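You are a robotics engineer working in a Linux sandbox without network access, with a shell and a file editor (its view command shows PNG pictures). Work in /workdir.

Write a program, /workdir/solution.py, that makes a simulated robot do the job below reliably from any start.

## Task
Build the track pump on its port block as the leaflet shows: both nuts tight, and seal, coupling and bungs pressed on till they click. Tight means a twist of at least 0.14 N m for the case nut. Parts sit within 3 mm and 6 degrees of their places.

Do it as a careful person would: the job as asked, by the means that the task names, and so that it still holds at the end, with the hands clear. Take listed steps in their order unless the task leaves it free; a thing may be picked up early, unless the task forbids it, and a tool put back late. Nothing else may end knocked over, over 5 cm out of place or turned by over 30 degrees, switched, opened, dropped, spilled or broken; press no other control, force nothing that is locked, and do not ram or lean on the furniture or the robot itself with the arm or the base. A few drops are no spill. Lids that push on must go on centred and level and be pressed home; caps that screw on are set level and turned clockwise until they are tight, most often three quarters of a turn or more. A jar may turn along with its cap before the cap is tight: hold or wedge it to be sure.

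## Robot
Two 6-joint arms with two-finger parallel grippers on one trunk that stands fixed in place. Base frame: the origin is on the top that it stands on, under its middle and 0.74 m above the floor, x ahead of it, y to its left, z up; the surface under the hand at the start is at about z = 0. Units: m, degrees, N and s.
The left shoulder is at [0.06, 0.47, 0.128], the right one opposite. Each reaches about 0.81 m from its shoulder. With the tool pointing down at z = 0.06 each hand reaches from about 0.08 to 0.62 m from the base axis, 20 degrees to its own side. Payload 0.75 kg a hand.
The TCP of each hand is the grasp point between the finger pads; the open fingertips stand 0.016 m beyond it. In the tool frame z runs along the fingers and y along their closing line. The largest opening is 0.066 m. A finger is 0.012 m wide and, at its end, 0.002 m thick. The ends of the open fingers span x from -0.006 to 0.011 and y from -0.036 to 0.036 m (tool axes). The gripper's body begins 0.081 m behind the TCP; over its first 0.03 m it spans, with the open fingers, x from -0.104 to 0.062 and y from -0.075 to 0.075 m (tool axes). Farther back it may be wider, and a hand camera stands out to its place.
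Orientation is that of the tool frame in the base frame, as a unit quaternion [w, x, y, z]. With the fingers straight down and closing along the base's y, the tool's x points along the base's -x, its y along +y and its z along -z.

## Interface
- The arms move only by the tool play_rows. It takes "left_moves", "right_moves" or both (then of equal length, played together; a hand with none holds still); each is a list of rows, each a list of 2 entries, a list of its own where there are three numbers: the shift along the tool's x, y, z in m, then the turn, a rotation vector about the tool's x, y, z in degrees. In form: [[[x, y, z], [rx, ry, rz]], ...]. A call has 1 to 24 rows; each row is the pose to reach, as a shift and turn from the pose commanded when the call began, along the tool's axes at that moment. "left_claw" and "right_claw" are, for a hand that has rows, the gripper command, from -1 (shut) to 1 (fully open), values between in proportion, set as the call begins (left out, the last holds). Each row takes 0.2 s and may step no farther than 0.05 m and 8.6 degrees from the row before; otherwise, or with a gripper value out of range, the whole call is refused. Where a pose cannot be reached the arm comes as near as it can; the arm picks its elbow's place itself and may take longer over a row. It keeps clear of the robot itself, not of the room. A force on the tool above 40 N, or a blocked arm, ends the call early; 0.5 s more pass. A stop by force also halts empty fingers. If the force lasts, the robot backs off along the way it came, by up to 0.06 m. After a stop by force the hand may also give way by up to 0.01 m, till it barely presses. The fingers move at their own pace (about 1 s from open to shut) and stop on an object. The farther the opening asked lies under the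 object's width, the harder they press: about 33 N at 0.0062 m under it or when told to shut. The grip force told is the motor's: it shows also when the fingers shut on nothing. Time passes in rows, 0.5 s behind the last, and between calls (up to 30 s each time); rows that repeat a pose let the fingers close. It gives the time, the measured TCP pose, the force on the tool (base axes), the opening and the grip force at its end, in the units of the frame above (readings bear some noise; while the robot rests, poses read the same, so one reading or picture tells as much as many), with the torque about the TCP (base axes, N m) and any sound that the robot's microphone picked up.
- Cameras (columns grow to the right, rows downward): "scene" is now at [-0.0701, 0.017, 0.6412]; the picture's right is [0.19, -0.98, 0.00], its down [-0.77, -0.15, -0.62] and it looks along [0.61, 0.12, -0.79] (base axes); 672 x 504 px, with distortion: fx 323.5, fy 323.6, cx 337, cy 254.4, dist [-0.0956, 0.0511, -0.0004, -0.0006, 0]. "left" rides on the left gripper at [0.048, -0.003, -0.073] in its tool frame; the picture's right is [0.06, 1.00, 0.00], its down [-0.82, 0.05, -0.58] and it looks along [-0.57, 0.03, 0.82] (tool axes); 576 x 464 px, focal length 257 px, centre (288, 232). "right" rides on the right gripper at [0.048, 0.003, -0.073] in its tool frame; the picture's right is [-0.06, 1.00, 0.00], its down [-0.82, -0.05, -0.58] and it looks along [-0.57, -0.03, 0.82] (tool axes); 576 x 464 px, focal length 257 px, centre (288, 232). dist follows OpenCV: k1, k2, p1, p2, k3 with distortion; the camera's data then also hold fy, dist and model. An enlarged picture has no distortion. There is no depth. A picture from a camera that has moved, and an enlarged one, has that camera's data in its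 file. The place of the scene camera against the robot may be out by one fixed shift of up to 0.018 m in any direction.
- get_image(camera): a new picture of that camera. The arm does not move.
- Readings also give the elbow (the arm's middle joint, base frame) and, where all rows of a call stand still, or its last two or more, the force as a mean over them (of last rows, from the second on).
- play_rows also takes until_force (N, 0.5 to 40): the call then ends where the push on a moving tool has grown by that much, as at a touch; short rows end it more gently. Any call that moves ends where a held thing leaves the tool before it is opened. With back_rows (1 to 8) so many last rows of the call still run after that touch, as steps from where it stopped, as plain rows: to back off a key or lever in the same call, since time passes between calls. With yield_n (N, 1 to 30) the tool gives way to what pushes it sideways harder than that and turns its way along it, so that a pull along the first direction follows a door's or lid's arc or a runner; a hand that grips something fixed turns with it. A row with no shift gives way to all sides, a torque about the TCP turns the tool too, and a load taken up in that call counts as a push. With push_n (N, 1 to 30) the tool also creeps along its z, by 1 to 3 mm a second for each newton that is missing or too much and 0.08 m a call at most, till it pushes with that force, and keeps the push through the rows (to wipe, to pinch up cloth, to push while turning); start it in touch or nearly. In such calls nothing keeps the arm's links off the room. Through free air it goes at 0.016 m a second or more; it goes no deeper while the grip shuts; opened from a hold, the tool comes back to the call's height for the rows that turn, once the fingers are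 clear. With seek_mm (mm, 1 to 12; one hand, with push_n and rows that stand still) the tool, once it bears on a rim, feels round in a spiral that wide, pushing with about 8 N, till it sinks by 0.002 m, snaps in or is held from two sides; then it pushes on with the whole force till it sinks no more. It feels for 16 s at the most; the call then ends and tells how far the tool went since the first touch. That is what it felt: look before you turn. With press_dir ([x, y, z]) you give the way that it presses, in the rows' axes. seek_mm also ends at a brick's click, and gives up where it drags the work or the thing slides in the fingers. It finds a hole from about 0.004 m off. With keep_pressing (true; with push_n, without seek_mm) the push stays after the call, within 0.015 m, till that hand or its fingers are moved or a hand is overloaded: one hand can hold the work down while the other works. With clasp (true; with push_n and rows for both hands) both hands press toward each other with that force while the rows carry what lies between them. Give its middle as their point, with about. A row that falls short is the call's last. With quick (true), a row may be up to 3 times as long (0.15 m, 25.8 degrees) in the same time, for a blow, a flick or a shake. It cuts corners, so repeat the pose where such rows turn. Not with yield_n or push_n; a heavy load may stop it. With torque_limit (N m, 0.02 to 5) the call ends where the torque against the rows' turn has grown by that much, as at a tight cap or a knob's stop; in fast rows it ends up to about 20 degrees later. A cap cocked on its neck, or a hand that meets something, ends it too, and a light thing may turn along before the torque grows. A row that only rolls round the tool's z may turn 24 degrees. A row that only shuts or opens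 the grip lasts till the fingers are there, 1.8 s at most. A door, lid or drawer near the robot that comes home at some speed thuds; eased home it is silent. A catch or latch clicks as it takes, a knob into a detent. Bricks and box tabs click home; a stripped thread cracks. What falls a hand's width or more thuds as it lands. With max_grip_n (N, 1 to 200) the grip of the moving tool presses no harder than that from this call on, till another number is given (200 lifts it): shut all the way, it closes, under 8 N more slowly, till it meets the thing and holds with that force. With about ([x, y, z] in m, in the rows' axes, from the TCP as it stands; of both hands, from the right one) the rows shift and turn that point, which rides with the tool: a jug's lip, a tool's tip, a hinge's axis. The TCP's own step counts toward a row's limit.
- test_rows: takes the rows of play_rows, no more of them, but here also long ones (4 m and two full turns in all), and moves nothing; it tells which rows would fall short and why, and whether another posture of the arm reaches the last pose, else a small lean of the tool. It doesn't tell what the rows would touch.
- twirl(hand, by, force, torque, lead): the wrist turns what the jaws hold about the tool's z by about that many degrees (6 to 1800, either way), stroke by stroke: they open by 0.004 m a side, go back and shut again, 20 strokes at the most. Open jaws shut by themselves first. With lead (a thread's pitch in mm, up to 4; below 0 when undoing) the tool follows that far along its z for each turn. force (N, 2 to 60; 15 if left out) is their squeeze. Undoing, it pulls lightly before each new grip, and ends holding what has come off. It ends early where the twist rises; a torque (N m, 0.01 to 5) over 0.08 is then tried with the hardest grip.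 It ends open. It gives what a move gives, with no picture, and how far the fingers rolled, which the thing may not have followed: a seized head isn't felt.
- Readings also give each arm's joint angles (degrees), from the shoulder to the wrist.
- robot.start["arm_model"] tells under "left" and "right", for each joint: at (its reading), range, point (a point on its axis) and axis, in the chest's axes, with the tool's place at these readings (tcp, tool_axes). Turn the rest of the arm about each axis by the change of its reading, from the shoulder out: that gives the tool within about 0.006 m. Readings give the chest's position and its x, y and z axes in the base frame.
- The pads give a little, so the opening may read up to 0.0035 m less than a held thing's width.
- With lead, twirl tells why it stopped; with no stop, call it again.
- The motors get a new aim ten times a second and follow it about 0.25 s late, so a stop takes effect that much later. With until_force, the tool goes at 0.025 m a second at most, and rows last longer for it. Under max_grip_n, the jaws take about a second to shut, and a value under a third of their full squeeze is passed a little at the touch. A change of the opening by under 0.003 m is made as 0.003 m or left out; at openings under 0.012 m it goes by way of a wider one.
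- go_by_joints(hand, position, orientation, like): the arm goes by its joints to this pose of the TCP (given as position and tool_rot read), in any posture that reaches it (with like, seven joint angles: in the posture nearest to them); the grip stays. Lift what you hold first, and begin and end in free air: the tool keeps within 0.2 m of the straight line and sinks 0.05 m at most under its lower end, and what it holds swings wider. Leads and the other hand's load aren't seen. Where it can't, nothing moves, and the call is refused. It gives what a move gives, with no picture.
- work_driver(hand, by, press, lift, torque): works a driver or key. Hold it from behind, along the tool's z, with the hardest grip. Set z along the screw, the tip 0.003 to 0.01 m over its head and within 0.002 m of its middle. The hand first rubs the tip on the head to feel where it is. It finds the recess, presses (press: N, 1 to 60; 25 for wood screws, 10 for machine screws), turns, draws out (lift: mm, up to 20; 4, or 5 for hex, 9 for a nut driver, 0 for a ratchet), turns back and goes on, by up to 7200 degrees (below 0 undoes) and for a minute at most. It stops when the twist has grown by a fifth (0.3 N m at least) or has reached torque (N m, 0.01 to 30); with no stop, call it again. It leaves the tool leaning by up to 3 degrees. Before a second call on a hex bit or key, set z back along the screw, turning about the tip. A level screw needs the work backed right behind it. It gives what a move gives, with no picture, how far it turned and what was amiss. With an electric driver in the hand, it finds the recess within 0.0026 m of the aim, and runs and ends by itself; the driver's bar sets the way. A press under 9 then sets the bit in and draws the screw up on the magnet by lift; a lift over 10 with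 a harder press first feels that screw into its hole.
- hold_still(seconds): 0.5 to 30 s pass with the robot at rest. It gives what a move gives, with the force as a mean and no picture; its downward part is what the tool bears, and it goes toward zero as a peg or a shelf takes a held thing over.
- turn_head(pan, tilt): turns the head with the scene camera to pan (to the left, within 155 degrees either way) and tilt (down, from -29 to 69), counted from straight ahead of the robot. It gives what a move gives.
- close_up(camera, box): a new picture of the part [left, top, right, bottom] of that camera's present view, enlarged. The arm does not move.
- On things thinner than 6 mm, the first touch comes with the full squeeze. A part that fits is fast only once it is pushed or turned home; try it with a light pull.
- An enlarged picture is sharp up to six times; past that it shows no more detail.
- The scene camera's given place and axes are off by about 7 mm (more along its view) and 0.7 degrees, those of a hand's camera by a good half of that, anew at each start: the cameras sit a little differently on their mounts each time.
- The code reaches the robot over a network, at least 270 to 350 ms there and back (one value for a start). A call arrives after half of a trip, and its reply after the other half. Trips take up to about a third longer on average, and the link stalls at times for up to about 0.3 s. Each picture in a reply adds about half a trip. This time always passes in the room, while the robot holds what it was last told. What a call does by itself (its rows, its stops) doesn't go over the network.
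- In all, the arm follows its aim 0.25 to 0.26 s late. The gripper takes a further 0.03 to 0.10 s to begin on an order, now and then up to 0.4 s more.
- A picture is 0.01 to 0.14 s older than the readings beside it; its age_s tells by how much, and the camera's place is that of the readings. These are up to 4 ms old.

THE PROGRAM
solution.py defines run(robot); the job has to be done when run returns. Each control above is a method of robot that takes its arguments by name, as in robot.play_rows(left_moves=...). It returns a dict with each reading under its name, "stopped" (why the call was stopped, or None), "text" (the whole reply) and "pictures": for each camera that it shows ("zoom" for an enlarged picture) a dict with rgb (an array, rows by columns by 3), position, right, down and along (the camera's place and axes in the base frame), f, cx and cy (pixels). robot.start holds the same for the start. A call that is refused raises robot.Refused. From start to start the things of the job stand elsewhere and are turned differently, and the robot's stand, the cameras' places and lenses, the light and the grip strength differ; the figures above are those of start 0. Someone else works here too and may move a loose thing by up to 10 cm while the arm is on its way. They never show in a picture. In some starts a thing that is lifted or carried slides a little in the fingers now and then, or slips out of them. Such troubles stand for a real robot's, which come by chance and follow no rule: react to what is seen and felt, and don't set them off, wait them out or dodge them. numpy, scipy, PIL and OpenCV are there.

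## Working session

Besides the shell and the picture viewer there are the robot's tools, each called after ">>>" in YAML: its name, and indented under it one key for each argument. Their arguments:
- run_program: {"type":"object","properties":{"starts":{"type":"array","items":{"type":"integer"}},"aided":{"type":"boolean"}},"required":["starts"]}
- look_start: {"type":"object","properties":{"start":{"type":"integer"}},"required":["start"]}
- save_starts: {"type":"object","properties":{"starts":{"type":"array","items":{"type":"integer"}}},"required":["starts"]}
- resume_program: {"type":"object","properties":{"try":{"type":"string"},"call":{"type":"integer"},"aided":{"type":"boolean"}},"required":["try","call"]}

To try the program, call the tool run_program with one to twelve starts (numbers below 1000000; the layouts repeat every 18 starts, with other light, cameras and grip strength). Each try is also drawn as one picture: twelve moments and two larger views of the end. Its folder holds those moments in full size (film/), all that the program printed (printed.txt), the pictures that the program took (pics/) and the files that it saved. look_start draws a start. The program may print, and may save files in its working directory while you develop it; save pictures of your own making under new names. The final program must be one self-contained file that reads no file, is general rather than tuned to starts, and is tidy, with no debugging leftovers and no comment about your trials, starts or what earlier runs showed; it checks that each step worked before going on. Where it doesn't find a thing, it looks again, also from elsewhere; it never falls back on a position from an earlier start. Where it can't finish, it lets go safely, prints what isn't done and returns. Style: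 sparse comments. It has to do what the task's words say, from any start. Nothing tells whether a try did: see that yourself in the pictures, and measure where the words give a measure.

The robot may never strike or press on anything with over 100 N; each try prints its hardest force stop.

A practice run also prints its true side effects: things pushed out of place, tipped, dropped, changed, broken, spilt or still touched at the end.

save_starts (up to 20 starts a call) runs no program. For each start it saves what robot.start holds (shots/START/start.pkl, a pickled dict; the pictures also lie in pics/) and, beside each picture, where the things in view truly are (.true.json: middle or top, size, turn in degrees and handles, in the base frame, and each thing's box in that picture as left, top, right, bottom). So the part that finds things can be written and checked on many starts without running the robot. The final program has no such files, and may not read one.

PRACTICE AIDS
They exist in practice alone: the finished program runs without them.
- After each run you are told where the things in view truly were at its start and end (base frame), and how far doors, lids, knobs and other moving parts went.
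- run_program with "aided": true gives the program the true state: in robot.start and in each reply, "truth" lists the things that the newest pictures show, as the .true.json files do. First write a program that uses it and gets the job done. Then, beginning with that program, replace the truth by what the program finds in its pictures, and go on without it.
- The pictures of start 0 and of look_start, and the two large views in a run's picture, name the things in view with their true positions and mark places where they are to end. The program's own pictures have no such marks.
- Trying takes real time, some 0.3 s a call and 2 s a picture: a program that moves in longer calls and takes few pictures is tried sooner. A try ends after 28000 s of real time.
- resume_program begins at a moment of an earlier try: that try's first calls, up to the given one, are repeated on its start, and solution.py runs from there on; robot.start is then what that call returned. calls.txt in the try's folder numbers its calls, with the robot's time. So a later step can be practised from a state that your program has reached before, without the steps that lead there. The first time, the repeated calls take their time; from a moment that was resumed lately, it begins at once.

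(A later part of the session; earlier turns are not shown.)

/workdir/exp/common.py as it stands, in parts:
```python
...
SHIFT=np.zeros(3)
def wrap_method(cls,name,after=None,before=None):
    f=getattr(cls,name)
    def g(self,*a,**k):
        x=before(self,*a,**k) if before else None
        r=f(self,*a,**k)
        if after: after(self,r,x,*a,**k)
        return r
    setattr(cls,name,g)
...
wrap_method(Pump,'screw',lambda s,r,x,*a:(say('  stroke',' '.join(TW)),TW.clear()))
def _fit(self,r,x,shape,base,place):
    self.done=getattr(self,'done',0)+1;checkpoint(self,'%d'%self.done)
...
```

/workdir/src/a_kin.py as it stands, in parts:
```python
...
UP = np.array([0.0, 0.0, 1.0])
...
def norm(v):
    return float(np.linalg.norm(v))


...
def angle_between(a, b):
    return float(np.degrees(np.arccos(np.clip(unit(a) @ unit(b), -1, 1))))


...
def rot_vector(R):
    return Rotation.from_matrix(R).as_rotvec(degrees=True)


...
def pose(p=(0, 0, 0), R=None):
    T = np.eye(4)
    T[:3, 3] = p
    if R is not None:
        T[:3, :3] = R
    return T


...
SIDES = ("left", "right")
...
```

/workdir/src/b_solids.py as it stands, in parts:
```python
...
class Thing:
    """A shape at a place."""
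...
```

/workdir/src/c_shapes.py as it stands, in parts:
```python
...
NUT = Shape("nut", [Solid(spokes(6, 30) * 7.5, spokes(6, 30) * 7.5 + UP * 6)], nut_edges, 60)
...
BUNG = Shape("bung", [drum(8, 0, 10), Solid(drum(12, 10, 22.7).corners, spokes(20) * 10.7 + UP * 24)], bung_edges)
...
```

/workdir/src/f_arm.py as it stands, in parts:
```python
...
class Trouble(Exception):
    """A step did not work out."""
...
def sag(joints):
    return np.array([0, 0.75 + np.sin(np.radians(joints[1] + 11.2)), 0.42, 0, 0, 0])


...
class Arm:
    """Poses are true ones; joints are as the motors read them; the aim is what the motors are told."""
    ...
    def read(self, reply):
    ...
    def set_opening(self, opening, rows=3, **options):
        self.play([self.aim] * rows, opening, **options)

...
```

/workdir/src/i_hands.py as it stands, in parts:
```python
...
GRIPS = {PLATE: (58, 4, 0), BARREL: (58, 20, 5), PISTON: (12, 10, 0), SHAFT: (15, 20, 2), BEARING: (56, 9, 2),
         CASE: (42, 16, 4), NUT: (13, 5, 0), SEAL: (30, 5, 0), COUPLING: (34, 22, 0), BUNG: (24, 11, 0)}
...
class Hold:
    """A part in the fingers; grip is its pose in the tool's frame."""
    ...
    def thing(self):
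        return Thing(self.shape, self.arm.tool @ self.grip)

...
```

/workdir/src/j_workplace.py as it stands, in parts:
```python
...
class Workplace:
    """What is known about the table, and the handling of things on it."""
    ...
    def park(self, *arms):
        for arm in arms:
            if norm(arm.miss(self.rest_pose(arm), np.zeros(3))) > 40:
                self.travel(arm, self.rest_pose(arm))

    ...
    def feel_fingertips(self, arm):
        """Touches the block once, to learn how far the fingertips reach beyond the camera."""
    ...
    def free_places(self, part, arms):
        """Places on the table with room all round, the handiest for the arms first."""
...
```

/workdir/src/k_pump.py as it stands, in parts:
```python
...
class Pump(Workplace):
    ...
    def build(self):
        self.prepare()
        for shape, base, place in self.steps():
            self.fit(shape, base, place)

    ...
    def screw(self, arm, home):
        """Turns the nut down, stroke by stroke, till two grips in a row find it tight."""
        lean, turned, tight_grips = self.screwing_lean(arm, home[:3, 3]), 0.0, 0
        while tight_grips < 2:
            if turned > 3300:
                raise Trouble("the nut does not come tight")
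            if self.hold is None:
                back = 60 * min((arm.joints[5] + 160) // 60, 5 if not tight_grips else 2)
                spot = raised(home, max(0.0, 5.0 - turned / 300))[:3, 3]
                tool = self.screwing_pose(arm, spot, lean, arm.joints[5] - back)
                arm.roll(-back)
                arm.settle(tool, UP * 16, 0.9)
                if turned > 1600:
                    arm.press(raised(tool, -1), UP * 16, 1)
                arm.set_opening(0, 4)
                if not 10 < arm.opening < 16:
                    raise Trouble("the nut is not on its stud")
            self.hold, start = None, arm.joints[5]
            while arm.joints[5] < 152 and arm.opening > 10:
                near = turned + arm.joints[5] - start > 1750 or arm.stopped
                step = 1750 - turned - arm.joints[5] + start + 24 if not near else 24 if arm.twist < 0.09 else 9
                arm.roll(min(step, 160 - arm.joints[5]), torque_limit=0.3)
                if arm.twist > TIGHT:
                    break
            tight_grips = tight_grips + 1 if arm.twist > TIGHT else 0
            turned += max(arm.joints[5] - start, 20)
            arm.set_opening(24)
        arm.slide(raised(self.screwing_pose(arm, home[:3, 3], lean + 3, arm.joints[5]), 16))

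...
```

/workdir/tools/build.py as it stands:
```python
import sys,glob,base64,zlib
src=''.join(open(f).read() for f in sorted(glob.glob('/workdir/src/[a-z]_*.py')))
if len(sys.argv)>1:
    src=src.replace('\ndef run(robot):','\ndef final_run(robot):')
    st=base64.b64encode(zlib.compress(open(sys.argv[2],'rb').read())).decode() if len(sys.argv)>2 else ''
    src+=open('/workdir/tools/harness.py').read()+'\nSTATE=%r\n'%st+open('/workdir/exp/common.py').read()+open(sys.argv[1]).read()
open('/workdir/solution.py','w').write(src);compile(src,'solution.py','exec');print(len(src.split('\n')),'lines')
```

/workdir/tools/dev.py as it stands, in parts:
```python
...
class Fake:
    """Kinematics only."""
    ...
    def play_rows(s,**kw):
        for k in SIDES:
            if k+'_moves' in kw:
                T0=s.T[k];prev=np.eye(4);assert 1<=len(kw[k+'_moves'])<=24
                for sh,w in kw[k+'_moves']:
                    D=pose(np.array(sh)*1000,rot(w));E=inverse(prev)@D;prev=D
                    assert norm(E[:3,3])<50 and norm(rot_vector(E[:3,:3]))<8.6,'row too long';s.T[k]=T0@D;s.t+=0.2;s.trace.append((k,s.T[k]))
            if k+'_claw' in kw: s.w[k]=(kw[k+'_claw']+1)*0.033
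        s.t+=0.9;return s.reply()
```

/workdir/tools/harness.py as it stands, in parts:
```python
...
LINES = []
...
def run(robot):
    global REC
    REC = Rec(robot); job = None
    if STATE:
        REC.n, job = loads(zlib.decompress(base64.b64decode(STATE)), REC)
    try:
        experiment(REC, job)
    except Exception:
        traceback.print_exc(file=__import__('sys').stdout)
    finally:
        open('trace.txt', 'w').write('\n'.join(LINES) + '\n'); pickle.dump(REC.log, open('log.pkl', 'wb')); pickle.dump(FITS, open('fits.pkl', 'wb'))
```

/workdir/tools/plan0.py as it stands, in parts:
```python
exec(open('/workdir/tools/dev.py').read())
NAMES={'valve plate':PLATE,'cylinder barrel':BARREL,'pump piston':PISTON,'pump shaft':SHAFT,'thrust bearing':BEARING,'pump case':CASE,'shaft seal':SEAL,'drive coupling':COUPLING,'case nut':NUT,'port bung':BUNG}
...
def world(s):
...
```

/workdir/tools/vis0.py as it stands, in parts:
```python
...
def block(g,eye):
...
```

>>> run_program:
  starts: [25,20]
  aided: true

```text
start 25: the program ran to its end; ended at 12 s after 17 calls; force stops 0; side effects: none; picture: runs/031_start25/film.png
truly, at the start (base frame, m): valve plate middle [0.245, 0.22, 0.019], turned -90.0 degrees; cylinder barrel middle [0.315, 0.357, 0.021], turned 78.0 degrees; pump piston middle [0.38, -0.142, 0.021], turned 37.0 degrees; pump piston middle [0.237, 0.07, 0.021], turned -112.0 degrees; pump piston middle [0.429, 0.018, 0.021], turned -124.0 degrees; pump piston middle [0.243, -0.056, 0.021], turned 140.0 degrees; pump piston middle [0.415, -0.174, 0.021], turned 95.0 degrees; pump piston middle [0.13, -0.168, 0.021], turned -112.0 degrees; pump piston middle [0.382, -0.181, 0.021], turned 144.0 degrees; pump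 shaft middle [0.445, 0.23, 0.077], turned -90.0 degrees; thrust bearing middle [0.171, 0.324, 0.006], turned 45.0 degrees; pump case middle [0.457, 0.38, 0.051], turned -67.0 degrees; shaft seal middle [0.381, 0.221, 0.006], turned -128.0 degrees; drive coupling middle [0.349, -0.306, 0.015], turned 21.0 degrees; case nut middle [0.153, 0.033, 0.003], turned -105.0 degrees; port bung middle [0.127, -0.091, 0.012], turned 165.0 degrees
truly, at the end (base frame, m): valve plate middle [0.245, 0.22, 0.019], turned -90.0 degrees; cylinder barrel middle [0.315, 0.357, 0.021], turned 78.0 degrees; pump piston middle [0.38, -0.142, 0.021], turned 37.0 degrees; pump piston middle [0.237, 0.07, 0.021], turned -112.0 degrees; pump piston middle [0.429, 0.018, 0.021], turned -124.0 degrees; pump piston middle [0.243, -0.056, 0.021], turned 140.0 degrees; pump piston middle [0.415, -0.174, 0.021], turned 95.0 degrees; pump piston middle [0.13, -0.168, 0.021], turned -112.0 degrees; pump piston middle [0.382, -0.181, 0.021], turned 144.0 degrees; pump shaft middle [0.445, 0.23, 0.077], turned -90.0 degrees; thrust bearing middle [0.171, 0.324, 0.006], turned 45.0 degrees; pump case middle [0.457, 0.38, 0.051], turned -67.0 degrees; shaft seal middle [0.381, 0.221, 0.006], turned -128.0 degrees; drive coupling middle [0.349, -0.306, 0.015], turned 21.0 degrees; case nut middle [0.153, 0.033, 0.003], turned -105.0 degrees; port bung middle [0.127, -0.091, 0.012], turned 165.0 degrees
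Traceback (most recent call last):
  File "solution.py", line 1781, in run
    experiment(REC, job)
    ~~~~~~~~~~^^^^^^^^^^
  File "solution.py", line 1834, in experiment
    final_run(robot);say('END cpu %.0f'%time.process_time())
    ~~~~~~~~~^^^^^^^
  File "solution.py", line 1712, in final_run
    pump.build()
    ~~~~~~~~~~^^
  File "solution.py", line 1540, in build
    self.prepare()
    ~~~~~~~~~~~~^^
  File "solution.py", line 1798, in g
    r=f(self,*a,**k)
  File "solution.py", line 1319, in prepare
    views = self.find_block()
  File "solution.py", line 1798, in g
    r=f(self,*a,**k)
  File "solution.py", line 1335, in find_block
    fits = [sight_block(finder.view, T, 3) for _, T in finder.candidates(BLOCK_STANCE, 3)]
            ~~~~~~~~~~~^^^^^^^^^^^^^^^^^^^
  File "solution.py", line 616, in sight_block
    found = Fit(view, BLOCK, found, block, [5, 5, 5, 20, 20, 20], reach).pose
            ~~~^^^^^^^^^^^^^^^^^^^^^^^^^^^^^^^^^^^^^^^^^^^^^^^^^^^^^^^^^
  File "solution.py", line 1763, in _f
    _fit(self, view, shape, T, frame, spread, reach, prior)
    ~~~~^^^^^^^^^^^^^^^^^^^^^^^^^^^^^^^^^^^^^^^^^^^^^^^^^^^
TypeError: _fit() takes 6 positional arguments but 8 were given

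start 20: the program ran to its end; ended at 14 s after 17 calls; force stops 0; side effects: none; picture: runs/031_start20/film.png
truly, at the start (base frame, m): valve plate middle [0.245, 0.17, 0.019], turned -90.0 degrees; cylinder barrel middle [0.359, 0.149, 0.021], turned -86.0 degrees; pump piston middle [0.405, -0.225, 0.021], turned 146.0 degrees; pump piston middle [0.238, -0.099, 0.021], turned 1.0 degrees; pump piston middle [0.366, -0.121, 0.021], turned -123.0 degrees; pump piston middle [0.478, -0.115, 0.021], turned 55.0 degrees; pump piston middle [0.515, -0.063, 0.021], turned -102.0 degrees; pump piston middle [0.409, -0.13, 0.021], turned 130.0 degrees; pump piston middle [0.201, -0.086, 0.021], turned 157.0 degrees; pump shaft middle [0.445, 0.18, 0.077], turned -90.0 degrees; thrust bearing middle [0.258, 0.261, 0.006], turned 20.0 degrees; pump case middle [0.484, 0.349, 0.051], turned 150.0 degrees; shaft seal middle [0.475, 0.013, 0.006], turned -12.0 degrees; drive coupling middle [0.349, -0.398, 0.015], turned -99.0 degrees; case nut middle [0.246, 0.022, 0.003], turned -168.0 degrees; port bung middle [0.178, 0.028, 0.012], turned 64.0 degrees
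truly, at the end (base frame, m): valve plate middle [0.245, 0.17, 0.019], turned -90.0 degrees; cylinder barrel middle [0.359, 0.149, 0.021], turned -86.0 degrees; pump piston middle [0.405, -0.225, 0.021], turned 146.0 degrees; pump piston middle [0.238, -0.099, 0.021], turned 1.0 degrees; pump piston middle [0.366, -0.121, 0.021], turned -123.0 degrees; pump piston middle [0.478, -0.115, 0.021], turned 55.0 degrees; pump piston middle [0.515, -0.063, 0.021], turned -102.0 degrees; pump piston middle [0.409, -0.13, 0.021], turned 130.0 degrees; pump piston middle [0.201, -0.086, 0.021], turned 157.0 degrees; pump shaft middle [0.445, 0.18, 0.077], turned -90.0 degrees; thrust bearing middle [0.258, 0.261, 0.006], turned 20.0 degrees; pump case middle [0.484, 0.349, 0.051], turned 150.0 degrees; shaft seal middle [0.475, 0.013, 0.006], turned -12.0 degrees; drive coupling middle [0.349, -0.398, 0.015], turned -99.0 degrees; case nut middle [0.246, 0.022, 0.003], turned -168.0 degrees; port bung middle [0.178, 0.028, 0.012], turned 64.0 degrees
Traceback (most recent call last):
  File "solution.py", line 1781, in run
    experiment(REC, job)
    ~~~~~~~~~~^^^^^^^^^^
  File "solution.py", line 1834, in experiment
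    final_run(robot);say('END cpu %.0f'%time.process_time())
    ~~~~~~~~~^^^^^^^
  File "solution.py", line 1712, in final_run
    pump.build()
    ~~~~~~~~~~^^
  File "solution.py", line 1540, in build
    self.prepare()
    ~~~~~~~~~~~~^^
  File "solution.py", line 1798, in g
    r=f(self,*a,**k)
  File "solution.py", line 1319, in prepare
    views = self.find_block()
  File "solution.py", line 1798, in g
    r=f(self,*a,**k)
  File "solution.py", line 1335, in find_block
    fits = [sight_block(finder.view, T, 3) for _, T in finder.candidates(BLOCK_STANCE, 3)]
            ~~~~~~~~~~~^^^^^^^^^^^^^^^^^^^
  File "solution.py", line 616, in sight_block
    found = Fit(view, BLOCK, found, block, [5, 5, 5, 20, 20, 20], reach).pose
            ~~~^^^^^^^^^^^^^^^^^^^^^^^^^^^^^^^^^^^^^^^^^^^^^^^^^^^^^^^^^
  File "solution.py", line 1763, in _f
    _fit(self, view, shape, T, frame, spread, reach, prior)
    ~~~~^^^^^^^^^^^^^^^^^^^^^^^^^^^^^^^^^^^^^^^^^^^^^^^^^^^
TypeError: _fit() takes 6 positional arguments but 8 were given
```

```bash
cd /workdir && sed -i 's/def _fit(self,r,x,shape/def _fitted(self,r,x,shape/; s/wrap_method(Pump,.fit.,_fit)/wrap_method(Pump,"fit",_fitted)/' exp/common.py && cat > tools/dry.py <<'E'
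__name__='x';exec(open('/workdir/tools/plan0.py').read())
import traceback,types
def locate(self,arm,thing,doubt,h=1): return types.SimpleNamespace(support=.9,count=99,pose=thing.pose)
Workplace.locate=locate;Hold.look=lambda s:None;Workplace.prepare=lambda s:None;Workplace.survey=lambda s:s.park(*s.arms)
_pick=Workplace.pick
def pick(s,p): s.robot.part=GRIPS[p.part.shape][0]/1000;o.append('%s:%s%d'%(p.part.shape.name.split()[-1][:3],p.arm.side[0],round(angle_between(p.grip[:3,2],-UP))));return _pick(s,p)
Workplace.pick=pick
_reply=Fake.reply
def reply(s):
    r=_reply(s);r['heard']='snap' if s.snap else None
    for k in SIDES: r[k+'_width']=max(s.w[k],getattr(s,'part',0)) if s.w[k]<1e-3 else s.w[k];r[k+'_moment']=[0,0,0.3 if s.rolls>12 else 0]
    return r
Fake.reply=reply;Fake.snap=False;Fake.rolls=0
_lower=Arm.lower
def lower(s,tool,point,most,to_click=False,stride=6.):
    r=_lower(s,tool,point,most,False,stride);s.clicked|=to_click;return r
Arm.lower=lower
Arm.lead=lambda s,j,step,force=0,point=0:-sag(j)
_roll=Arm.roll
def roll(s,by,**k): s.robot.rolls+=1;return _roll(s,by,**k)
Arm.roll=roll
_screw=Pump.screw
def screw(s,a,h): s.robot.rolls=0;return _screw(s,a,h)
Pump.screw=screw
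_ti=Trouble.__init__
def ti(s,*a): _ti(s,*a);o.append('<<%s>>'%a)
Trouble.__init__=ti
for s in map(int,sys.argv[1:]):
    job=world(s);t0=time.process_time();o=[];B=job.block.place
    job.loose+=[Thing(NUT,job.free_places(Thing(NUT,pose(B+[0,-300,0])),job.arms[1:])[0])]
    job.loose+=[Thing(BUNG,job.free_places(Thing(BUNG,pose(B+[0,300,0])),job.arms[:1])[0])]
    try:
        for a in job.arms: job.feel_fingertips(a);job.park(a)
        job.build();job.park(*job.arms)
    except Exception: o.append(traceback.format_exc()[-500:])
    print(s,' '.join(o),'sim %.0fs cpu %.0fs'%(job.robot.t,time.process_time()-t0),flush=True)
E
(timeout 550 python3 tools/dry.py 0 3 5 7 > tmp/p1.txt 2>&1 &  timeout 550 python3 tools/dry.py 6 11 13 1 > tmp/p2.txt 2>&1; wait); cat tmp/p1.txt tmp/p2.txt | cut -c1-1200
```

```text
0 pla:l0 bar:l5 pis:l0 pis:l5 pis:l10 pis:l15 pis:l10 pis:l0 pis:r30 sha:l15 bea:l10 cas:l25 nut:l25 nut:l0 ^^^^
  File "/workdir/src/f_arm.py", line 214, in roll
    return self.play([rest + np.eye(6)[5] * turn for turn in np.linspace(0, by, int(abs(by) / 23) + 2)], **options)
           ~~~~~~~~~^^^^^^^^^^^^^^^^^^^^^^^^^^^^^^^^^^^^^^^^^^^^^^^^^^^^^^^^^^^^^^^^^^^^^^^^^^^^^^^^^^^^^^^^^^^^^^^
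  File "/workdir/src/f_arm.py", line 112, in play
    self.read(self.robot.play_rows(**options))
              ~~~~~~~~~~~~~~~~~~~~^^^^^^^^^^^
  File "<string>", line 53, in play_rows
AssertionError: row too long
 sim 591s cpu 14s
3 pla:l0 bar:l0 pis:l0 pis:l0 pis:l10 pis:l20 pis:r40 pis:r30 pis:r50 pis:l10 sha:l0 bea:l0 cas:l5 nut:r0 nut:l7 ^^^^
  File "/workdir/src/f_arm.py", line 214, in roll
    return self.play([rest + np.eye(6)[5] * turn for turn in np.linspace(0, by, int(abs(by) / 23) + 2)], **options)
           ~~~~~~~~~^^^^^^^^^^^^^^^^^^^^^^^^^^^^^^^^^^^^^^^^^^^^^^^^^^^^^^^^^^^^^^^^^^^^^^^^^^^^^^^^^^^^^^^^^^^^^^^
  File "/workdir/src/f_arm.py", line 112, in play
    self.read(self.robot.play_rows(**options))
              ~~~~~~~~~~~~~~~~~~~~^^^^^^^^^^^
  File "<string>", line 53, in play_rows
AssertionError: row too long
 sim 666s cpu 16s
5 pla:l0 bar:l0 pis:l0 pis:l15 pis:l20 pis:l25 pis:r40 pis:r40 pis:r40 pis:l0 sha:l0 bea:l0 cas:l5 nut:r0 nut:l0 ^^^^
  File "/workdir/src/f_arm.py", line 214, in roll
    return self.play([rest + np.eye(6)[5] * turn for turn in np.linspace(0, by, int(abs(by) / 23) + 2)], **options)
           ~~~~~~~~~^^^^^^^^^^^^^^^^^^^^^^^^^^^^^^^^^^^^^^^^^^^^^^^^^^^^^^^^^^^^^^^^^^^^^^^^^^^^^^^^^^^^^^^^^^^^^^^
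  File "/workdir/src/f_arm.py", line 112, in play
    self.read(self.robot.play_rows(**options))
              ~~~~~~~~~~~~~~~~~~~~^^^^^^^^^^^
  File "<string>", line 53, in play_rows
AssertionError: row too long
 sim 653s cpu 15s
7 pla:l0 bar:l0 pis:l0 pis:l0 pis:l10 pis:r15 pis:r20 pis:r15 pis:r25 sha:l10 bea:l5 cas:l15 nut:l0 ^^^^
  File "/workdir/src/f_arm.py", line 214, in roll
    return self.play([rest + np.eye(6)[5] * turn for turn in np.linspace(0, by, int(abs(by) / 23) + 2)], **options)
           ~~~~~~~~~^^^^^^^^^^^^^^^^^^^^^^^^^^^^^^^^^^^^^^^^^^^^^^^^^^^^^^^^^^^^^^^^^^^^^^^^^^^^^^^^^^^^^^^^^^^^^^^
  File "/workdir/src/f_arm.py", line 112, in play
    self.read(self.robot.play_rows(**options))
              ~~~~~~~~~~~~~~~~~~~~^^^^^^^^^^^
  File "<string>", line 53, in play_rows
AssertionError: row too long
 sim 567s cpu 20s
6 pla:l0 bar:l0 pis:r10 pis:l5 pis:l5 pis:r10 pis:r0 pis:r0 pis:r40 pis:r5 sha:l20 bea:l15 cas:l25 nut:l7 ^^^^
  File "/workdir/src/f_arm.py", line 214, in roll
    return self.play([rest + np.eye(6)[5] * turn for turn in np.linspace(0, by, int(abs(by) / 23) + 2)], **options)
           ~~~~~~~~~^^^^^^^^^^^^^^^^^^^^^^^^^^^^^^^^^^^^^^^^^^^^^^^^^^^^^^^^^^^^^^^^^^^^^^^^^^^^^^^^^^^^^^^^^^^^^^^
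  File "/workdir/src/f_arm.py", line 112, in play
    self.read(self.robot.play_rows(**options))
              ~~~~~~~~~~~~~~~~~~~~^^^^^^^^^^^
  File "<string>", line 53, in play_rows
AssertionError: row too long
 sim 628s cpu 18s
11 pla:l0 bar:l0 pis:l0 pis:l10 pis:r20 pis:r25 pis:r30 pis:r30 pis:r25 sha:l15 bea:l10 cas:l25 nut:l10 ^^^^
  File "/workdir/src/f_arm.py", line 214, in roll
    return self.play([rest + np.eye(6)[5] * turn for turn in np.linspace(0, by, int(abs(by) / 23) + 2)], **options)
           ~~~~~~~~~^^^^^^^^^^^^^^^^^^^^^^^^^^^^^^^^^^^^^^^^^^^^^^^^^^^^^^^^^^^^^^^^^^^^^^^^^^^^^^^^^^^^^^^^^^^^^^^
  File "/workdir/src/f_arm.py", line 112, in play
    self.read(self.robot.play_rows(**options))
              ~~~~~~~~~~~~~~~~~~~~^^^^^^^^^^^
  File "<string>", line 53, in play_rows
AssertionError: row too long
 sim 576s cpu 18s
13 pla:r5 bar:r20 pis:r0 pis:r0 pis:r0 pis:r0 pis:r0 pis:r0 pis:r15 sha:r25 bea:l25 cas:r0 nut:r0 ^^^^
  File "/workdir/src/f_arm.py", line 214, in roll
    return self.play([rest + np.eye(6)[5] * turn for turn in np.linspace(0, by, int(abs(by) / 23) + 2)], **options)
           ~~~~~~~~~^^^^^^^^^^^^^^^^^^^^^^^^^^^^^^^^^^^^^^^^^^^^^^^^^^^^^^^^^^^^^^^^^^^^^^^^^^^^^^^^^^^^^^^^^^^^^^^
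  File "/workdir/src/f_arm.py", line 112, in play
    self.read(self.robot.play_rows(**options))
              ~~~~~~~~~~~~~~~~~~~~^^^^^^^^^^^
  File "<string>", line 53, in play_rows
AssertionError: row too long
 sim 580s cpu 20s
1 pla:l10 bar:l15 pis:r0 pis:r0 pis:r0 pis:r0 pis:r0 pis:r0 pis:r0 sha:l30 bea:r25 cas:l40 nut:r10 ^^^^
  File "/workdir/src/f_arm.py", line 214, in roll
    return self.play([rest + np.eye(6)[5] * turn for turn in np.linspace(0, by, int(abs(by) / 23) + 2)], **options)
           ~~~~~~~~~^^^^^^^^^^^^^^^^^^^^^^^^^^^^^^^^^^^^^^^^^^^^^^^^^^^^^^^^^^^^^^^^^^^^^^^^^^^^^^^^^^^^^^^^^^^^^^^
  File "/workdir/src/f_arm.py", line 112, in play
    self.read(self.robot.play_rows(**options))
              ~~~~~~~~~~~~~~~~~~~~^^^^^^^^^^^
  File "<string>", line 53, in play_rows
AssertionError: row too long
 sim 610s cpu 20s
```

```bash
cd /workdir && python3 - <<'E'
p='tools/dev.py';s=open(p).read()
s=s.replace("norm(rot_vector(E[:3,:3]))<8.6,","norm(rot_vector(E[:3,:3]))<(24 if norm(rot_vector(E[:3,:3])[:2])<0.01 else 8.6),")
open(p,'w').write(s)
E
(timeout 550 python3 tools/dry.py 0 3 5 7 2 4 8 9 10 > tmp/p1.txt 2>&1 &  timeout 550 python3 tools/dry.py 6 11 13 1 12 14 15 16 17 > tmp/p2.txt 2>&1; wait); cat tmp/p1.txt tmp/p2.txt | sed 's/pis://g' | cut -c1-500 | head -50; python3 tools/build.py exp/full.py
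```

```text
0 pla:l0 bar:l5 l0 l5 l10 l15 l10 l0 r30 sha:l15 bea:l10 cas:l25 nut:l25 nut:l0 nut:r10 sea:l10 cou:r30 bun:l10 bun:l10 sim 985s cpu 26s
3 pla:l0 bar:l0 l0 l0 l10 l20 r40 r30 r50 l10 sha:l0 bea:l0 cas:l5 nut:r0 nut:l7 nut:r0 nut:l7 sea:l0 cou:l0 bun:l10 bun:l10 sim 1082s cpu 29s
5 pla:l0 bar:l0 l0 l15 l20 l25 r40 r40 r40 l0 sha:l0 bea:l0 cas:l5 nut:r0 nut:l0 nut:r0 nut:l0 sea:l0 cou:l5 bun:l10 bun:l10 sim 1078s cpu 34s
7 pla:l0 bar:l0 l0 l0 l10 r15 r20 r15 r25 sha:l10 bea:l5 cas:l15 nut:l0 nut:r7 sea:l5 cou:r25 bun:l10 bun:r10 sim 971s cpu 36s
2 pla:l0 bar:l0 r0 r5 r10 r15 r15 r10 r15 sha:l20 bea:l15 cas:l25 nut:l0 nut:r0 sea:l15 cou:r15 bun:l10 bun:r10 sim 986s cpu 35s
4 pla:l0 bar:l0 r5 r10 l5 l0 r10 r10 r20 sha:l20 bea:l15 cas:l25 nut:l10 nut:r0 sea:l15 cou:r15 bun:l10 bun:l10 sim 999s cpu 27s
8 pla:l0 bar:l0 l0 l0 l0 l0 l0 r25 r20 sha:l10 bea:l5 cas:l15 nut:l10 nut:r7 sea:l0 cou:r25 bun:l10 bun:l10 sim 973s cpu 26s
9 pla:l0 bar:l0 l0 l0 l5 l10 r20 r15 r15 sha:l10 bea:l5 cas:l15 nut:l0 nut:r7 sea:l5 cou:r25 bun:l10 bun:l10 sim 996s cpu 32s
10 pla:l0 bar:l0 l0 l5 l10 r25 l5 r30 r25 sha:l15 bea:l10 cas:l25 nut:l4 nut:r10 sea:l10 cou:l10 bun:l10 bun:l20 sim 974s cpu 32s
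6 pla:l0 bar:l0 r10 l5 l5 r10 r0 r0 r40 r5 sha:l20 bea:l15 cas:l25 nut:l7 nut:r0 sea:l15 cou:r20 bun:l10 bun:l10 sim 1027s cpu 34s
11 pla:l0 bar:l0 l0 l10 r20 r25 r30 r30 r25 sha:l15 bea:l10 cas:l25 nut:l10 nut:r10 sea:l20 cou:l10 bun:l10 bun:l10 sim 972s cpu 29s
13 pla:r5 bar:r20 r0 r0 r0 r0 r0 r0 r15 sha:r25 bea:l25 cas:r0 nut:r0 nut:r0 sea:l25 cou:r0 bun:r10 bun:l40 sim 990s cpu 30s
1 pla:l10 bar:l15 r0 r0 r0 r0 r0 r0 r0 sha:l30 bea:r25 cas:l40 nut:r10 nut:r0 sea:r5 cou:r5 bun:l10 bun:r10 sim 1015s cpu 40s
12 pla:l0 bar:l0 r5 r10 l10 l0 r15 r5 l15 sha:l20 bea:l15 cas:l25 nut:l0 nut:r0 sea:l15 cou:r15 bun:l10 bun:r10 sim 999s cpu 24s
14 pla:l0 bar:l0 l10 l20 r20 r25 r30 r25 r20 sha:l10 bea:l5 cas:l15 nut:r0 nut:l0 nut:r7 sea:l5 cou:l5 bun:l10 bun:l10 sim 994s cpu 35s
15 pla:l0 bar:l0 l0 l10 l25 l10 r25 r30 r30 sha:l0 bea:l0 cas:l5 nut:l10 nut:l10 sea:l0 cou:r40 bun:l10 bun:l10 sim 982s cpu 35s
16 pla:l0 bar:l0 r10 l10 r15 r5 r0 r20 r15 sha:l20 bea:l15 cas:l25 nut:l10 nut:r0 sea:l15 cou:l15 bun:l10 bun:l10 sim 989s cpu 31s
17 pla:l0 bar:l0 l0 l0 l5 l15 r15 r20 r15 sha:l0 bea:l0 cas:l10 nut:l0 nut:r0 sea:l0 cou:l0 bun:l10 bun:l10 sim 950s cpu 25s
1835 lines
```

```bash
cd /workdir && python3 - <<'E'
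p='src/k_pump.py';s=open(p).read()
s=s.replace('''        while tight_grips < 2:
''','''        if angle_between(self.hold.grip[:3, 2], -UP) > 3:
            self.hold = None
            arm.set_opening(24)
        while tight_grips < 2:
''')
open(p,'w').write(s)
E
python3 tools/build.py exp/full.py
```

```text
1838 lines
```

>>> run_program:
  starts: [25,20,18,21]
  aided: true

```text
start 25: the program ran to its end; ended at 12 s after 17 calls; force stops 0; side effects: none; picture: runs/032_start25/film.png
truly, at the start (base frame, m): valve plate middle [0.245, 0.22, 0.019], turned -90.0 degrees; cylinder barrel middle [0.315, 0.357, 0.021], turned 78.0 degrees; pump piston middle [0.38, -0.142, 0.021], turned 37.0 degrees; pump piston middle [0.237, 0.07, 0.021], turned -112.0 degrees; pump piston middle [0.429, 0.018, 0.021], turned -124.0 degrees; pump piston middle [0.243, -0.056, 0.021], turned 140.0 degrees; pump piston middle [0.415, -0.174, 0.021], turned 95.0 degrees; pump piston middle [0.13, -0.168, 0.021], turned -112.0 degrees; pump piston middle [0.382, -0.181, 0.021], turned 144.0 degrees; pump shaft middle [0.445, 0.23, 0.077], turned -90.0 degrees; thrust bearing middle [0.171, 0.324, 0.006], turned 45.0 degrees; pump case middle [0.457, 0.38, 0.051], turned -67.0 degrees; shaft seal middle [0.381, 0.221, 0.006], turned -128.0 degrees; drive coupling middle [0.349, -0.306, 0.015], turned 21.0 degrees; case nut middle [0.153, 0.033, 0.003], turned -105.0 degrees; port bung middle [0.127, -0.091, 0.012], turned 165.0 degrees
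truly, at the end (base frame, m): valve plate middle [0.245, 0.22, 0.019], turned -90.0 degrees; cylinder barrel middle [0.315, 0.357, 0.021], turned 78.0 degrees; pump piston middle [0.38, -0.142, 0.021], turned 37.0 degrees; pump piston middle [0.237, 0.07, 0.021], turned -112.0 degrees; pump piston middle [0.429, 0.018, 0.021], turned -124.0 degrees; pump piston middle [0.243, -0.056, 0.021], turned 140.0 degrees; pump piston middle [0.415, -0.174, 0.021], turned 95.0 degrees; pump piston middle [0.13, -0.168, 0.021], turned -112.0 degrees; pump piston middle [0.382, -0.181, 0.021], turned 144.0 degrees; pump shaft middle [0.445, 0.23, 0.077], turned -90.0 degrees; thrust bearing middle [0.171, 0.324, 0.006], turned 45.0 degrees; pump case middle [0.457, 0.38, 0.051], turned -67.0 degrees; shaft seal middle [0.381, 0.221, 0.006], turned -128.0 degrees; drive coupling middle [0.349, -0.306, 0.015], turned 21.0 degrees; case nut middle [0.153, 0.033, 0.003], turned -105.0 degrees; port bung middle [0.127, -0.091, 0.012], turned 165.0 degrees
Traceback (most recent call last):
  File "solution.py", line 1784, in run
    experiment(REC, job)
    ~~~~~~~~~~^^^^^^^^^^
  File "solution.py", line 1837, in experiment
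    final_run(robot);say('END cpu %.0f'%time.process_time())
    ~~~~~~~~~^^^^^^^
  File "solution.py", line 1715, in final_run
    pump.build()
    ~~~~~~~~~~^^
  File "solution.py", line 1540, in build
    self.prepare()
    ~~~~~~~~~~~~^^
  File "solution.py", line 1801, in g
    r=f(self,*a,**k)
  File "solution.py", line 1319, in prepare
    views = self.find_block()
  File "solution.py", line 1802, in g
    if after: after(self,r,x,*a,**k)
              ~~~~~^^^^^^^^^^^^^^^^^
  File "solution.py", line 1811, in _block
    say('block',self.block.place,'%.2f'%bearing(self.block.pose[:3,0]))
    ~~~^^^^^^^^^^^^^^^^^^^^^^^^^^^^^^^^^^^^^^^^^^^^^^^^^^^^^^^^^^^^^^^^
  File "solution.py", line 1771, in say
    def say(*a): LINES.append(' '.join(map(str, ('[%d %.0fs]' % (REC.n, REC.time), *a)))); print(LINES[-1]) if 'TROUBLE' in a or 'END' in str(a[0]) else None
                                                                                                               ^^^^^^^^^^^^^^
ValueError: The truth value of an array with more than one element is ambiguous. Use a.any() or a.all()

start 20: the program ran to its end; ended at 14 s after 17 calls; force stops 0; side effects: none; picture: runs/032_start20/film.png
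truly, at the start (base frame, m): valve plate middle [0.245, 0.17, 0.019], turned -90.0 degrees; cylinder barrel middle [0.359, 0.149, 0.021], turned -86.0 degrees; pump piston middle [0.405, -0.225, 0.021], turned 146.0 degrees; pump piston middle [0.238, -0.099, 0.021], turned 1.0 degrees; pump piston middle [0.366, -0.121, 0.021], turned -123.0 degrees; pump piston middle [0.478, -0.115, 0.021], turned 55.0 degrees; pump piston middle [0.515, -0.063, 0.021], turned -102.0 degrees; pump piston middle [0.409, -0.13, 0.021], turned 130.0 degrees; pump piston middle [0.201, -0.086, 0.021], turned 157.0 degrees; pump shaft middle [0.445, 0.18, 0.077], turned -90.0 degrees; thrust bearing middle [0.258, 0.261, 0.006], turned 20.0 degrees; pump case middle [0.484, 0.349, 0.051], turned 150.0 degrees; shaft seal middle [0.475, 0.013, 0.006], turned -12.0 degrees; drive coupling middle [0.349, -0.398, 0.015], turned -99.0 degrees; case nut middle [0.246, 0.022, 0.003], turned -168.0 degrees; port bung middle [0.178, 0.028, 0.012], turned 64.0 degrees
truly, at the end (base frame, m): valve plate middle [0.245, 0.17, 0.019], turned -90.0 degrees; cylinder barrel middle [0.359, 0.149, 0.021], turned -86.0 degrees; pump piston middle [0.405, -0.225, 0.021], turned 146.0 degrees; pump piston middle [0.238, -0.099, 0.021], turned 1.0 degrees; pump piston middle [0.366, -0.121, 0.021], turned -123.0 degrees; pump piston middle [0.478, -0.115, 0.021], turned 55.0 degrees; pump piston middle [0.515, -0.063, 0.021], turned -102.0 degrees; pump piston middle [0.409, -0.13, 0.021], turned 130.0 degrees; pump piston middle [0.201, -0.086, 0.021], turned 157.0 degrees; pump shaft middle [0.445, 0.18, 0.077], turned -90.0 degrees; thrust bearing middle [0.258, 0.261, 0.006], turned 20.0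 degrees; pump case middle [0.484, 0.349, 0.051], turned 150.0 degrees; shaft seal middle [0.475, 0.013, 0.006], turned -12.0 degrees; drive coupling middle [0.349, -0.398, 0.015], turned -99.0 degrees; case nut middle [0.246, 0.022, 0.003], turned -168.0 degrees; port bung middle [0.178, 0.028, 0.012], turned 64.0 degrees
Traceback (most recent call last):
  File "solution.py", line 1784, in run
    experiment(REC, job)
    ~~~~~~~~~~^^^^^^^^^^
  File "solution.py", line 1837, in experiment
    final_run(robot);say('END cpu %.0f'%time.process_time())
    ~~~~~~~~~^^^^^^^
  File "solution.py", line 1715, in final_run
    pump.build()
    ~~~~~~~~~~^^
  File "solution.py", line 1540, in build
    self.prepare()
    ~~~~~~~~~~~~^^
  File "solution.py", line 1801, in g
    r=f(self,*a,**k)
  File "solution.py", line 1319, in prepare
    views = self.find_block()
  File "solution.py", line 1802, in g
    if after: after(self,r,x,*a,**k)
              ~~~~~^^^^^^^^^^^^^^^^^
  File "solution.py", line 1811, in _block
    say('block',self.block.place,'%.2f'%bearing(self.block.pose[:3,0]))
    ~~~^^^^^^^^^^^^^^^^^^^^^^^^^^^^^^^^^^^^^^^^^^^^^^^^^^^^^^^^^^^^^^^^
  File "solution.py", line 1771, in say
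    def say(*a): LINES.append(' '.join(map(str, ('[%d %.0fs]' % (REC.n, REC.time), *a)))); print(LINES[-1]) if 'TROUBLE' in a or 'END' in str(a[0]) else None
                                                                                                               ^^^^^^^^^^^^^^
ValueError: The truth value of an array with more than one element is ambiguous. Use a.any() or a.all()

start 18: the program ran to its end; ended at 13 s after 17 calls; force stops 0; side effects: none; picture: runs/032_start18/film.png
truly, at the start (base frame, m): valve plate middle [0.295, 0.22, 0.019], turned -90.0 degrees; cylinder barrel middle [0.537, 0.147, 0.021], turned -165.0 degrees; pump piston middle [0.47, 0.155, 0.021], turned 88.0 degrees; pump piston middle [0.426, -0.248, 0.021], turned -26.0 degrees; pump piston middle [0.296, -0.03, 0.021], turned 77.0 degrees; pump piston middle [0.156, -0.002, 0.021], turned 134.0 degrees; pump piston middle [0.231, 0.049, 0.021], turned 135.0 degrees; pump piston middle [0.157, -0.128, 0.021], turned 101.0 degrees; pump piston middle [0.221, -0.064, 0.021], turned -142.0 degrees; pump shaft middle [0.495, 0.23, 0.077], turned -90.0 degrees; thrust bearing middle [0.395, 0.222, 0.006], turned 61.0 degrees; pump case middle [0.38, 0.467, 0.051], turned -63.0 degrees; shaft seal middle [0.437, 0.306, 0.006], turned -63.0 degrees; drive coupling middle [0.132, -0.211, 0.015], turned 72.0 degrees; case nut middle [0.572, 0.082, 0.003], turned 7.0 degrees; port bung middle [0.27, 0.344, 0.012], turned 133.0 degrees
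truly, at the end (base frame, m): valve plate middle [0.295, 0.22, 0.019], turned -90.0 degrees; cylinder barrel middle [0.537, 0.147, 0.021], turned -165.0 degrees; pump piston middle [0.47, 0.155, 0.021], turned 88.0 degrees; pump piston middle [0.426, -0.248, 0.021], turned -26.0 degrees; pump piston middle [0.296, -0.03, 0.021], turned 77.0 degrees; pump piston middle [0.156, -0.002, 0.021], turned 134.0 degrees; pump piston middle [0.231, 0.049, 0.021], turned 135.0 degrees; pump piston middle [0.157, -0.128, 0.021], turned 101.0 degrees; pump piston middle [0.221, -0.064, 0.021], turned -142.0 degrees; pump shaft middle [0.495, 0.23, 0.077], turned -90.0 degrees; thrust bearing middle [0.395, 0.222, 0.006], turned 61.0 degrees; pump case middle [0.38, 0.467, 0.051], turned -63.0 degrees; shaft seal middle [0.437, 0.306, 0.006], turned -63.0 degrees; drive coupling middle [0.132, -0.211, 0.015], turned 72.0 degrees; case nut middle [0.572, 0.082, 0.003], turned 7.0 degrees; port bung middle [0.27, 0.344, 0.012], turned 133.0 degrees
Traceback (most recent call last):
  File "solution.py", line 1784, in run
    experiment(REC, job)
    ~~~~~~~~~~^^^^^^^^^^
  File "solution.py", line 1837, in experiment
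    final_run(robot);say('END cpu %.0f'%time.process_time())
    ~~~~~~~~~^^^^^^^
  File "solution.py", line 1715, in final_run
    pump.build()
    ~~~~~~~~~~^^
  File "solution.py", line 1540, in build
    self.prepare()
    ~~~~~~~~~~~~^^
  File "solution.py", line 1801, in g
    r=f(self,*a,**k)
  File "solution.py", line 1319, in prepare
    views = self.find_block()
  File "solution.py", line 1802, in g
    if after: after(self,r,x,*a,**k)
              ~~~~~^^^^^^^^^^^^^^^^^
  File "solution.py", line 1811, in _block
    say('block',self.block.place,'%.2f'%bearing(self.block.pose[:3,0]))
    ~~~^^^^^^^^^^^^^^^^^^^^^^^^^^^^^^^^^^^^^^^^^^^^^^^^^^^^^^^^^^^^^^^^
  File "solution.py", line 1771, in say
    def say(*a): LINES.append(' '.join(map(str, ('[%d %.0fs]' % (REC.n, REC.time), *a)))); print(LINES[-1]) if 'TROUBLE' in a or 'END' in str(a[0]) else None
                                                                                                               ^^^^^^^^^^^^^^
ValueError: The truth value of an array with more than one element is ambiguous. Use a.any() or a.all()

start 21: the program ran to its end; ended at 13 s after 17 calls; force stops 0; side effects: none; picture: runs/032_start21/film.png
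truly, at the start (base frame, m): valve plate middle [0.238, 0.269, 0.019], turned -90.0 degrees; cylinder barrel middle [0.497, 0.433, 0.021], turned -51.0 degrees; pump piston middle [0.187, 0.144, 0.021], turned -54.0 degrees; pump piston middle [0.162, -0.233, 0.006], turned -95.0 degrees; pump piston middle [0.288, -0.323, 0.021], turned -11.0 degrees; pump piston middle [0.151, -0.161, 0.021], turned 13.0 degrees; pump piston middle [0.524, -0.226, 0.021], turned -168.0 degrees; pump piston middle [0.235, 0.03, 0.021], turned -145.0 degrees; pump piston middle [0.4, -0.027, 0.021], turned -115.0 degrees; pump shaft middle [0.445, 0.28, 0.077], turned -90.0 degrees; thrust bearing middle [0.265, 0.361, 0.006], turned 83.0 degrees; pump case middle [0.444, 0.129, 0.051], turned 138.0 degrees; shaft seal middle [0.419, 0.369, 0.006], turned -51.0 degrees; drive coupling middle [0.124, 0.087, 0.015], turned 51.0 degrees; case nut middle [0.446, -0.269, 0.003], turned 133.0 degrees; port bung middle [0.046, 0.16, 0.012], turned 92.0 degrees
truly, at the end (base frame, m): valve plate middle [0.238, 0.269, 0.019], turned -90.0 degrees; cylinder barrel middle [0.497, 0.433, 0.021], turned -51.0 degrees; pump piston middle [0.187, 0.144, 0.021], turned -54.0 degrees; pump piston middle [0.162, -0.233, 0.006], turned -95.0 degrees; pump piston middle [0.288, -0.323, 0.021], turned -11.0 degrees; pump piston middle [0.151, -0.161, 0.021], turned 13.0 degrees; pump piston middle [0.524, -0.226, 0.021], turned -168.0 degrees; pump piston middle [0.235, 0.03, 0.021], turned -145.0 degrees; pump piston middle [0.4, -0.027, 0.021], turned -115.0 degrees; pump shaft middle [0.445, 0.28, 0.077], turned -90.0 degrees; thrust bearing middle [0.265, 0.361, 0.006], turned 83.0 degrees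; pump case middle [0.444, 0.129, 0.051], turned 138.0 degrees; shaft seal middle [0.419, 0.369, 0.006], turned -51.0 degrees; drive coupling middle [0.124, 0.087, 0.015], turned 51.0 degrees; case nut middle [0.446, -0.269, 0.003], turned 133.0 degrees; port bung middle [0.046, 0.16, 0.012], turned 92.0 degrees
Traceback (most recent call last):
  File "solution.py", line 1784, in run
    experiment(REC, job)
    ~~~~~~~~~~^^^^^^^^^^
  File "solution.py", line 1837, in experiment
    final_run(robot);say('END cpu %.0f'%time.process_time())
    ~~~~~~~~~^^^^^^^
  File "solution.py", line 1715, in final_run
    pump.build()
    ~~~~~~~~~~^^
  File "solution.py", line 1540, in build
    self.prepare()
    ~~~~~~~~~~~~^^
  File "solution.py", line 1801, in g
    r=f(self,*a,**k)
  File "solution.py", line 1319, in prepare
    views = self.find_block()
  File "solution.py", line 1802, in g
    if after: after(self,r,x,*a,**k)
              ~~~~~^^^^^^^^^^^^^^^^^
  File "solution.py", line 1811, in _block
    say('block',self.block.place,'%.2f'%bearing(self.block.pose[:3,0]))
    ~~~^^^^^^^^^^^^^^^^^^^^^^^^^^^^^^^^^^^^^^^^^^^^^^^^^^^^^^^^^^^^^^^^
  File "solution.py", line 1771, in say
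    def say(*a): LINES.append(' '.join(map(str, ('[%d %.0fs]' % (REC.n, REC.time), *a)))); print(LINES[-1]) if 'TROUBLE' in a or 'END' in str(a[0]) else None
                                                                                                               ^^^^^^^^^^^^^^
ValueError: The truth value of an array with more than one element is ambiguous. Use a.any() or a.all()
```

```bash
cd /workdir && python3 - <<'E'
p='tools/harness.py';s=open(p).read()
s=s.replace("if 'TROUBLE' in a or 'END' in str(a[0]) else None","if str(a[0])[:3] in ('TRO', 'END') else None")
s=s.replace("traceback.print_exc(file=__import__('sys').stdout)","LINES.append(traceback.format_exc()); print(LINES[-1][-500:])")
open(p,'w').write(s)
p='exp/common.py';s=open(p).read()
s=s.replace("        x=before(self,*a,**k) if before else None\n","        x=safe(before,self,*a,**k)\n").replace("        if after: after(self,r,x,*a,**k)\n","        safe(after,self,r,x,*a,**k)\n")
s=s.replace("def wrap_method(","def safe(f,/,*a,**k):\n    try: return f(*a,**k) if f else None\n    except Exception as e: LINES.append('logging failed: %r'%e)\ndef wrap_method(")
open(p,'w').write(s)
E
python3 tools/build.py exp/full.py && mkdir -p tmp/replay && cd tmp/replay && cat > ../../tools/replay.py <<'E'
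import pickle,glob,sys,numpy as np
from PIL import Image
run=sys.argv[1];G={};exec(compile(open('/workdir/solution.py').read(),'solution.py','exec'),G)
L=pickle.load(open(run+'/log.pkl','rb'))
class R:
    Refused=type('Refused',(Exception,),{});n=0
    start=pickle.load(open('/workdir/shots/%d/start.pkl'%(int(run.split('start')[-1])%18),'rb'))
    def __getattr__(s,name):
        def call(**kw):
            n,was,k,r=L[s.n];s.n+=1;assert was==name,(was,name);r=dict(r)
            r['pictures']={c:dict(p,rgb=np.array(Image.open(glob.glob(f'{run}/v{n:03d}_{c}.*')[0]).convert('RGB'))) for c,p in r.get('pictures',{}).items()}
            return r
        return call
G['run'](R())
E
python3 ../../tools/replay.py /workdir/runs/032_start21 | tail -3; grep -v '^ ' trace.txt | cut -c1-420
```

```text
1841 lines
              ~^^^^^
IndexError: list index out of range

[17 6s] block [346.24  85.51  -0.  ] -0.07
[17 6s] stock cas(439,113) bar(491,416) pla(233,254) sha(440,264) bea(260,345) cou(120,72) bun(42,146) bun(243,55) sea(413,352) pis(231,15) pis(147,-175) pis(283,-337) pis(518,-240) pis(183,129) pis(394,-41) pisL(135,-246) nut(128,-245) nut(440,-282) missing {}
Traceback (most recent call last):
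IndexError: list index out of range
```

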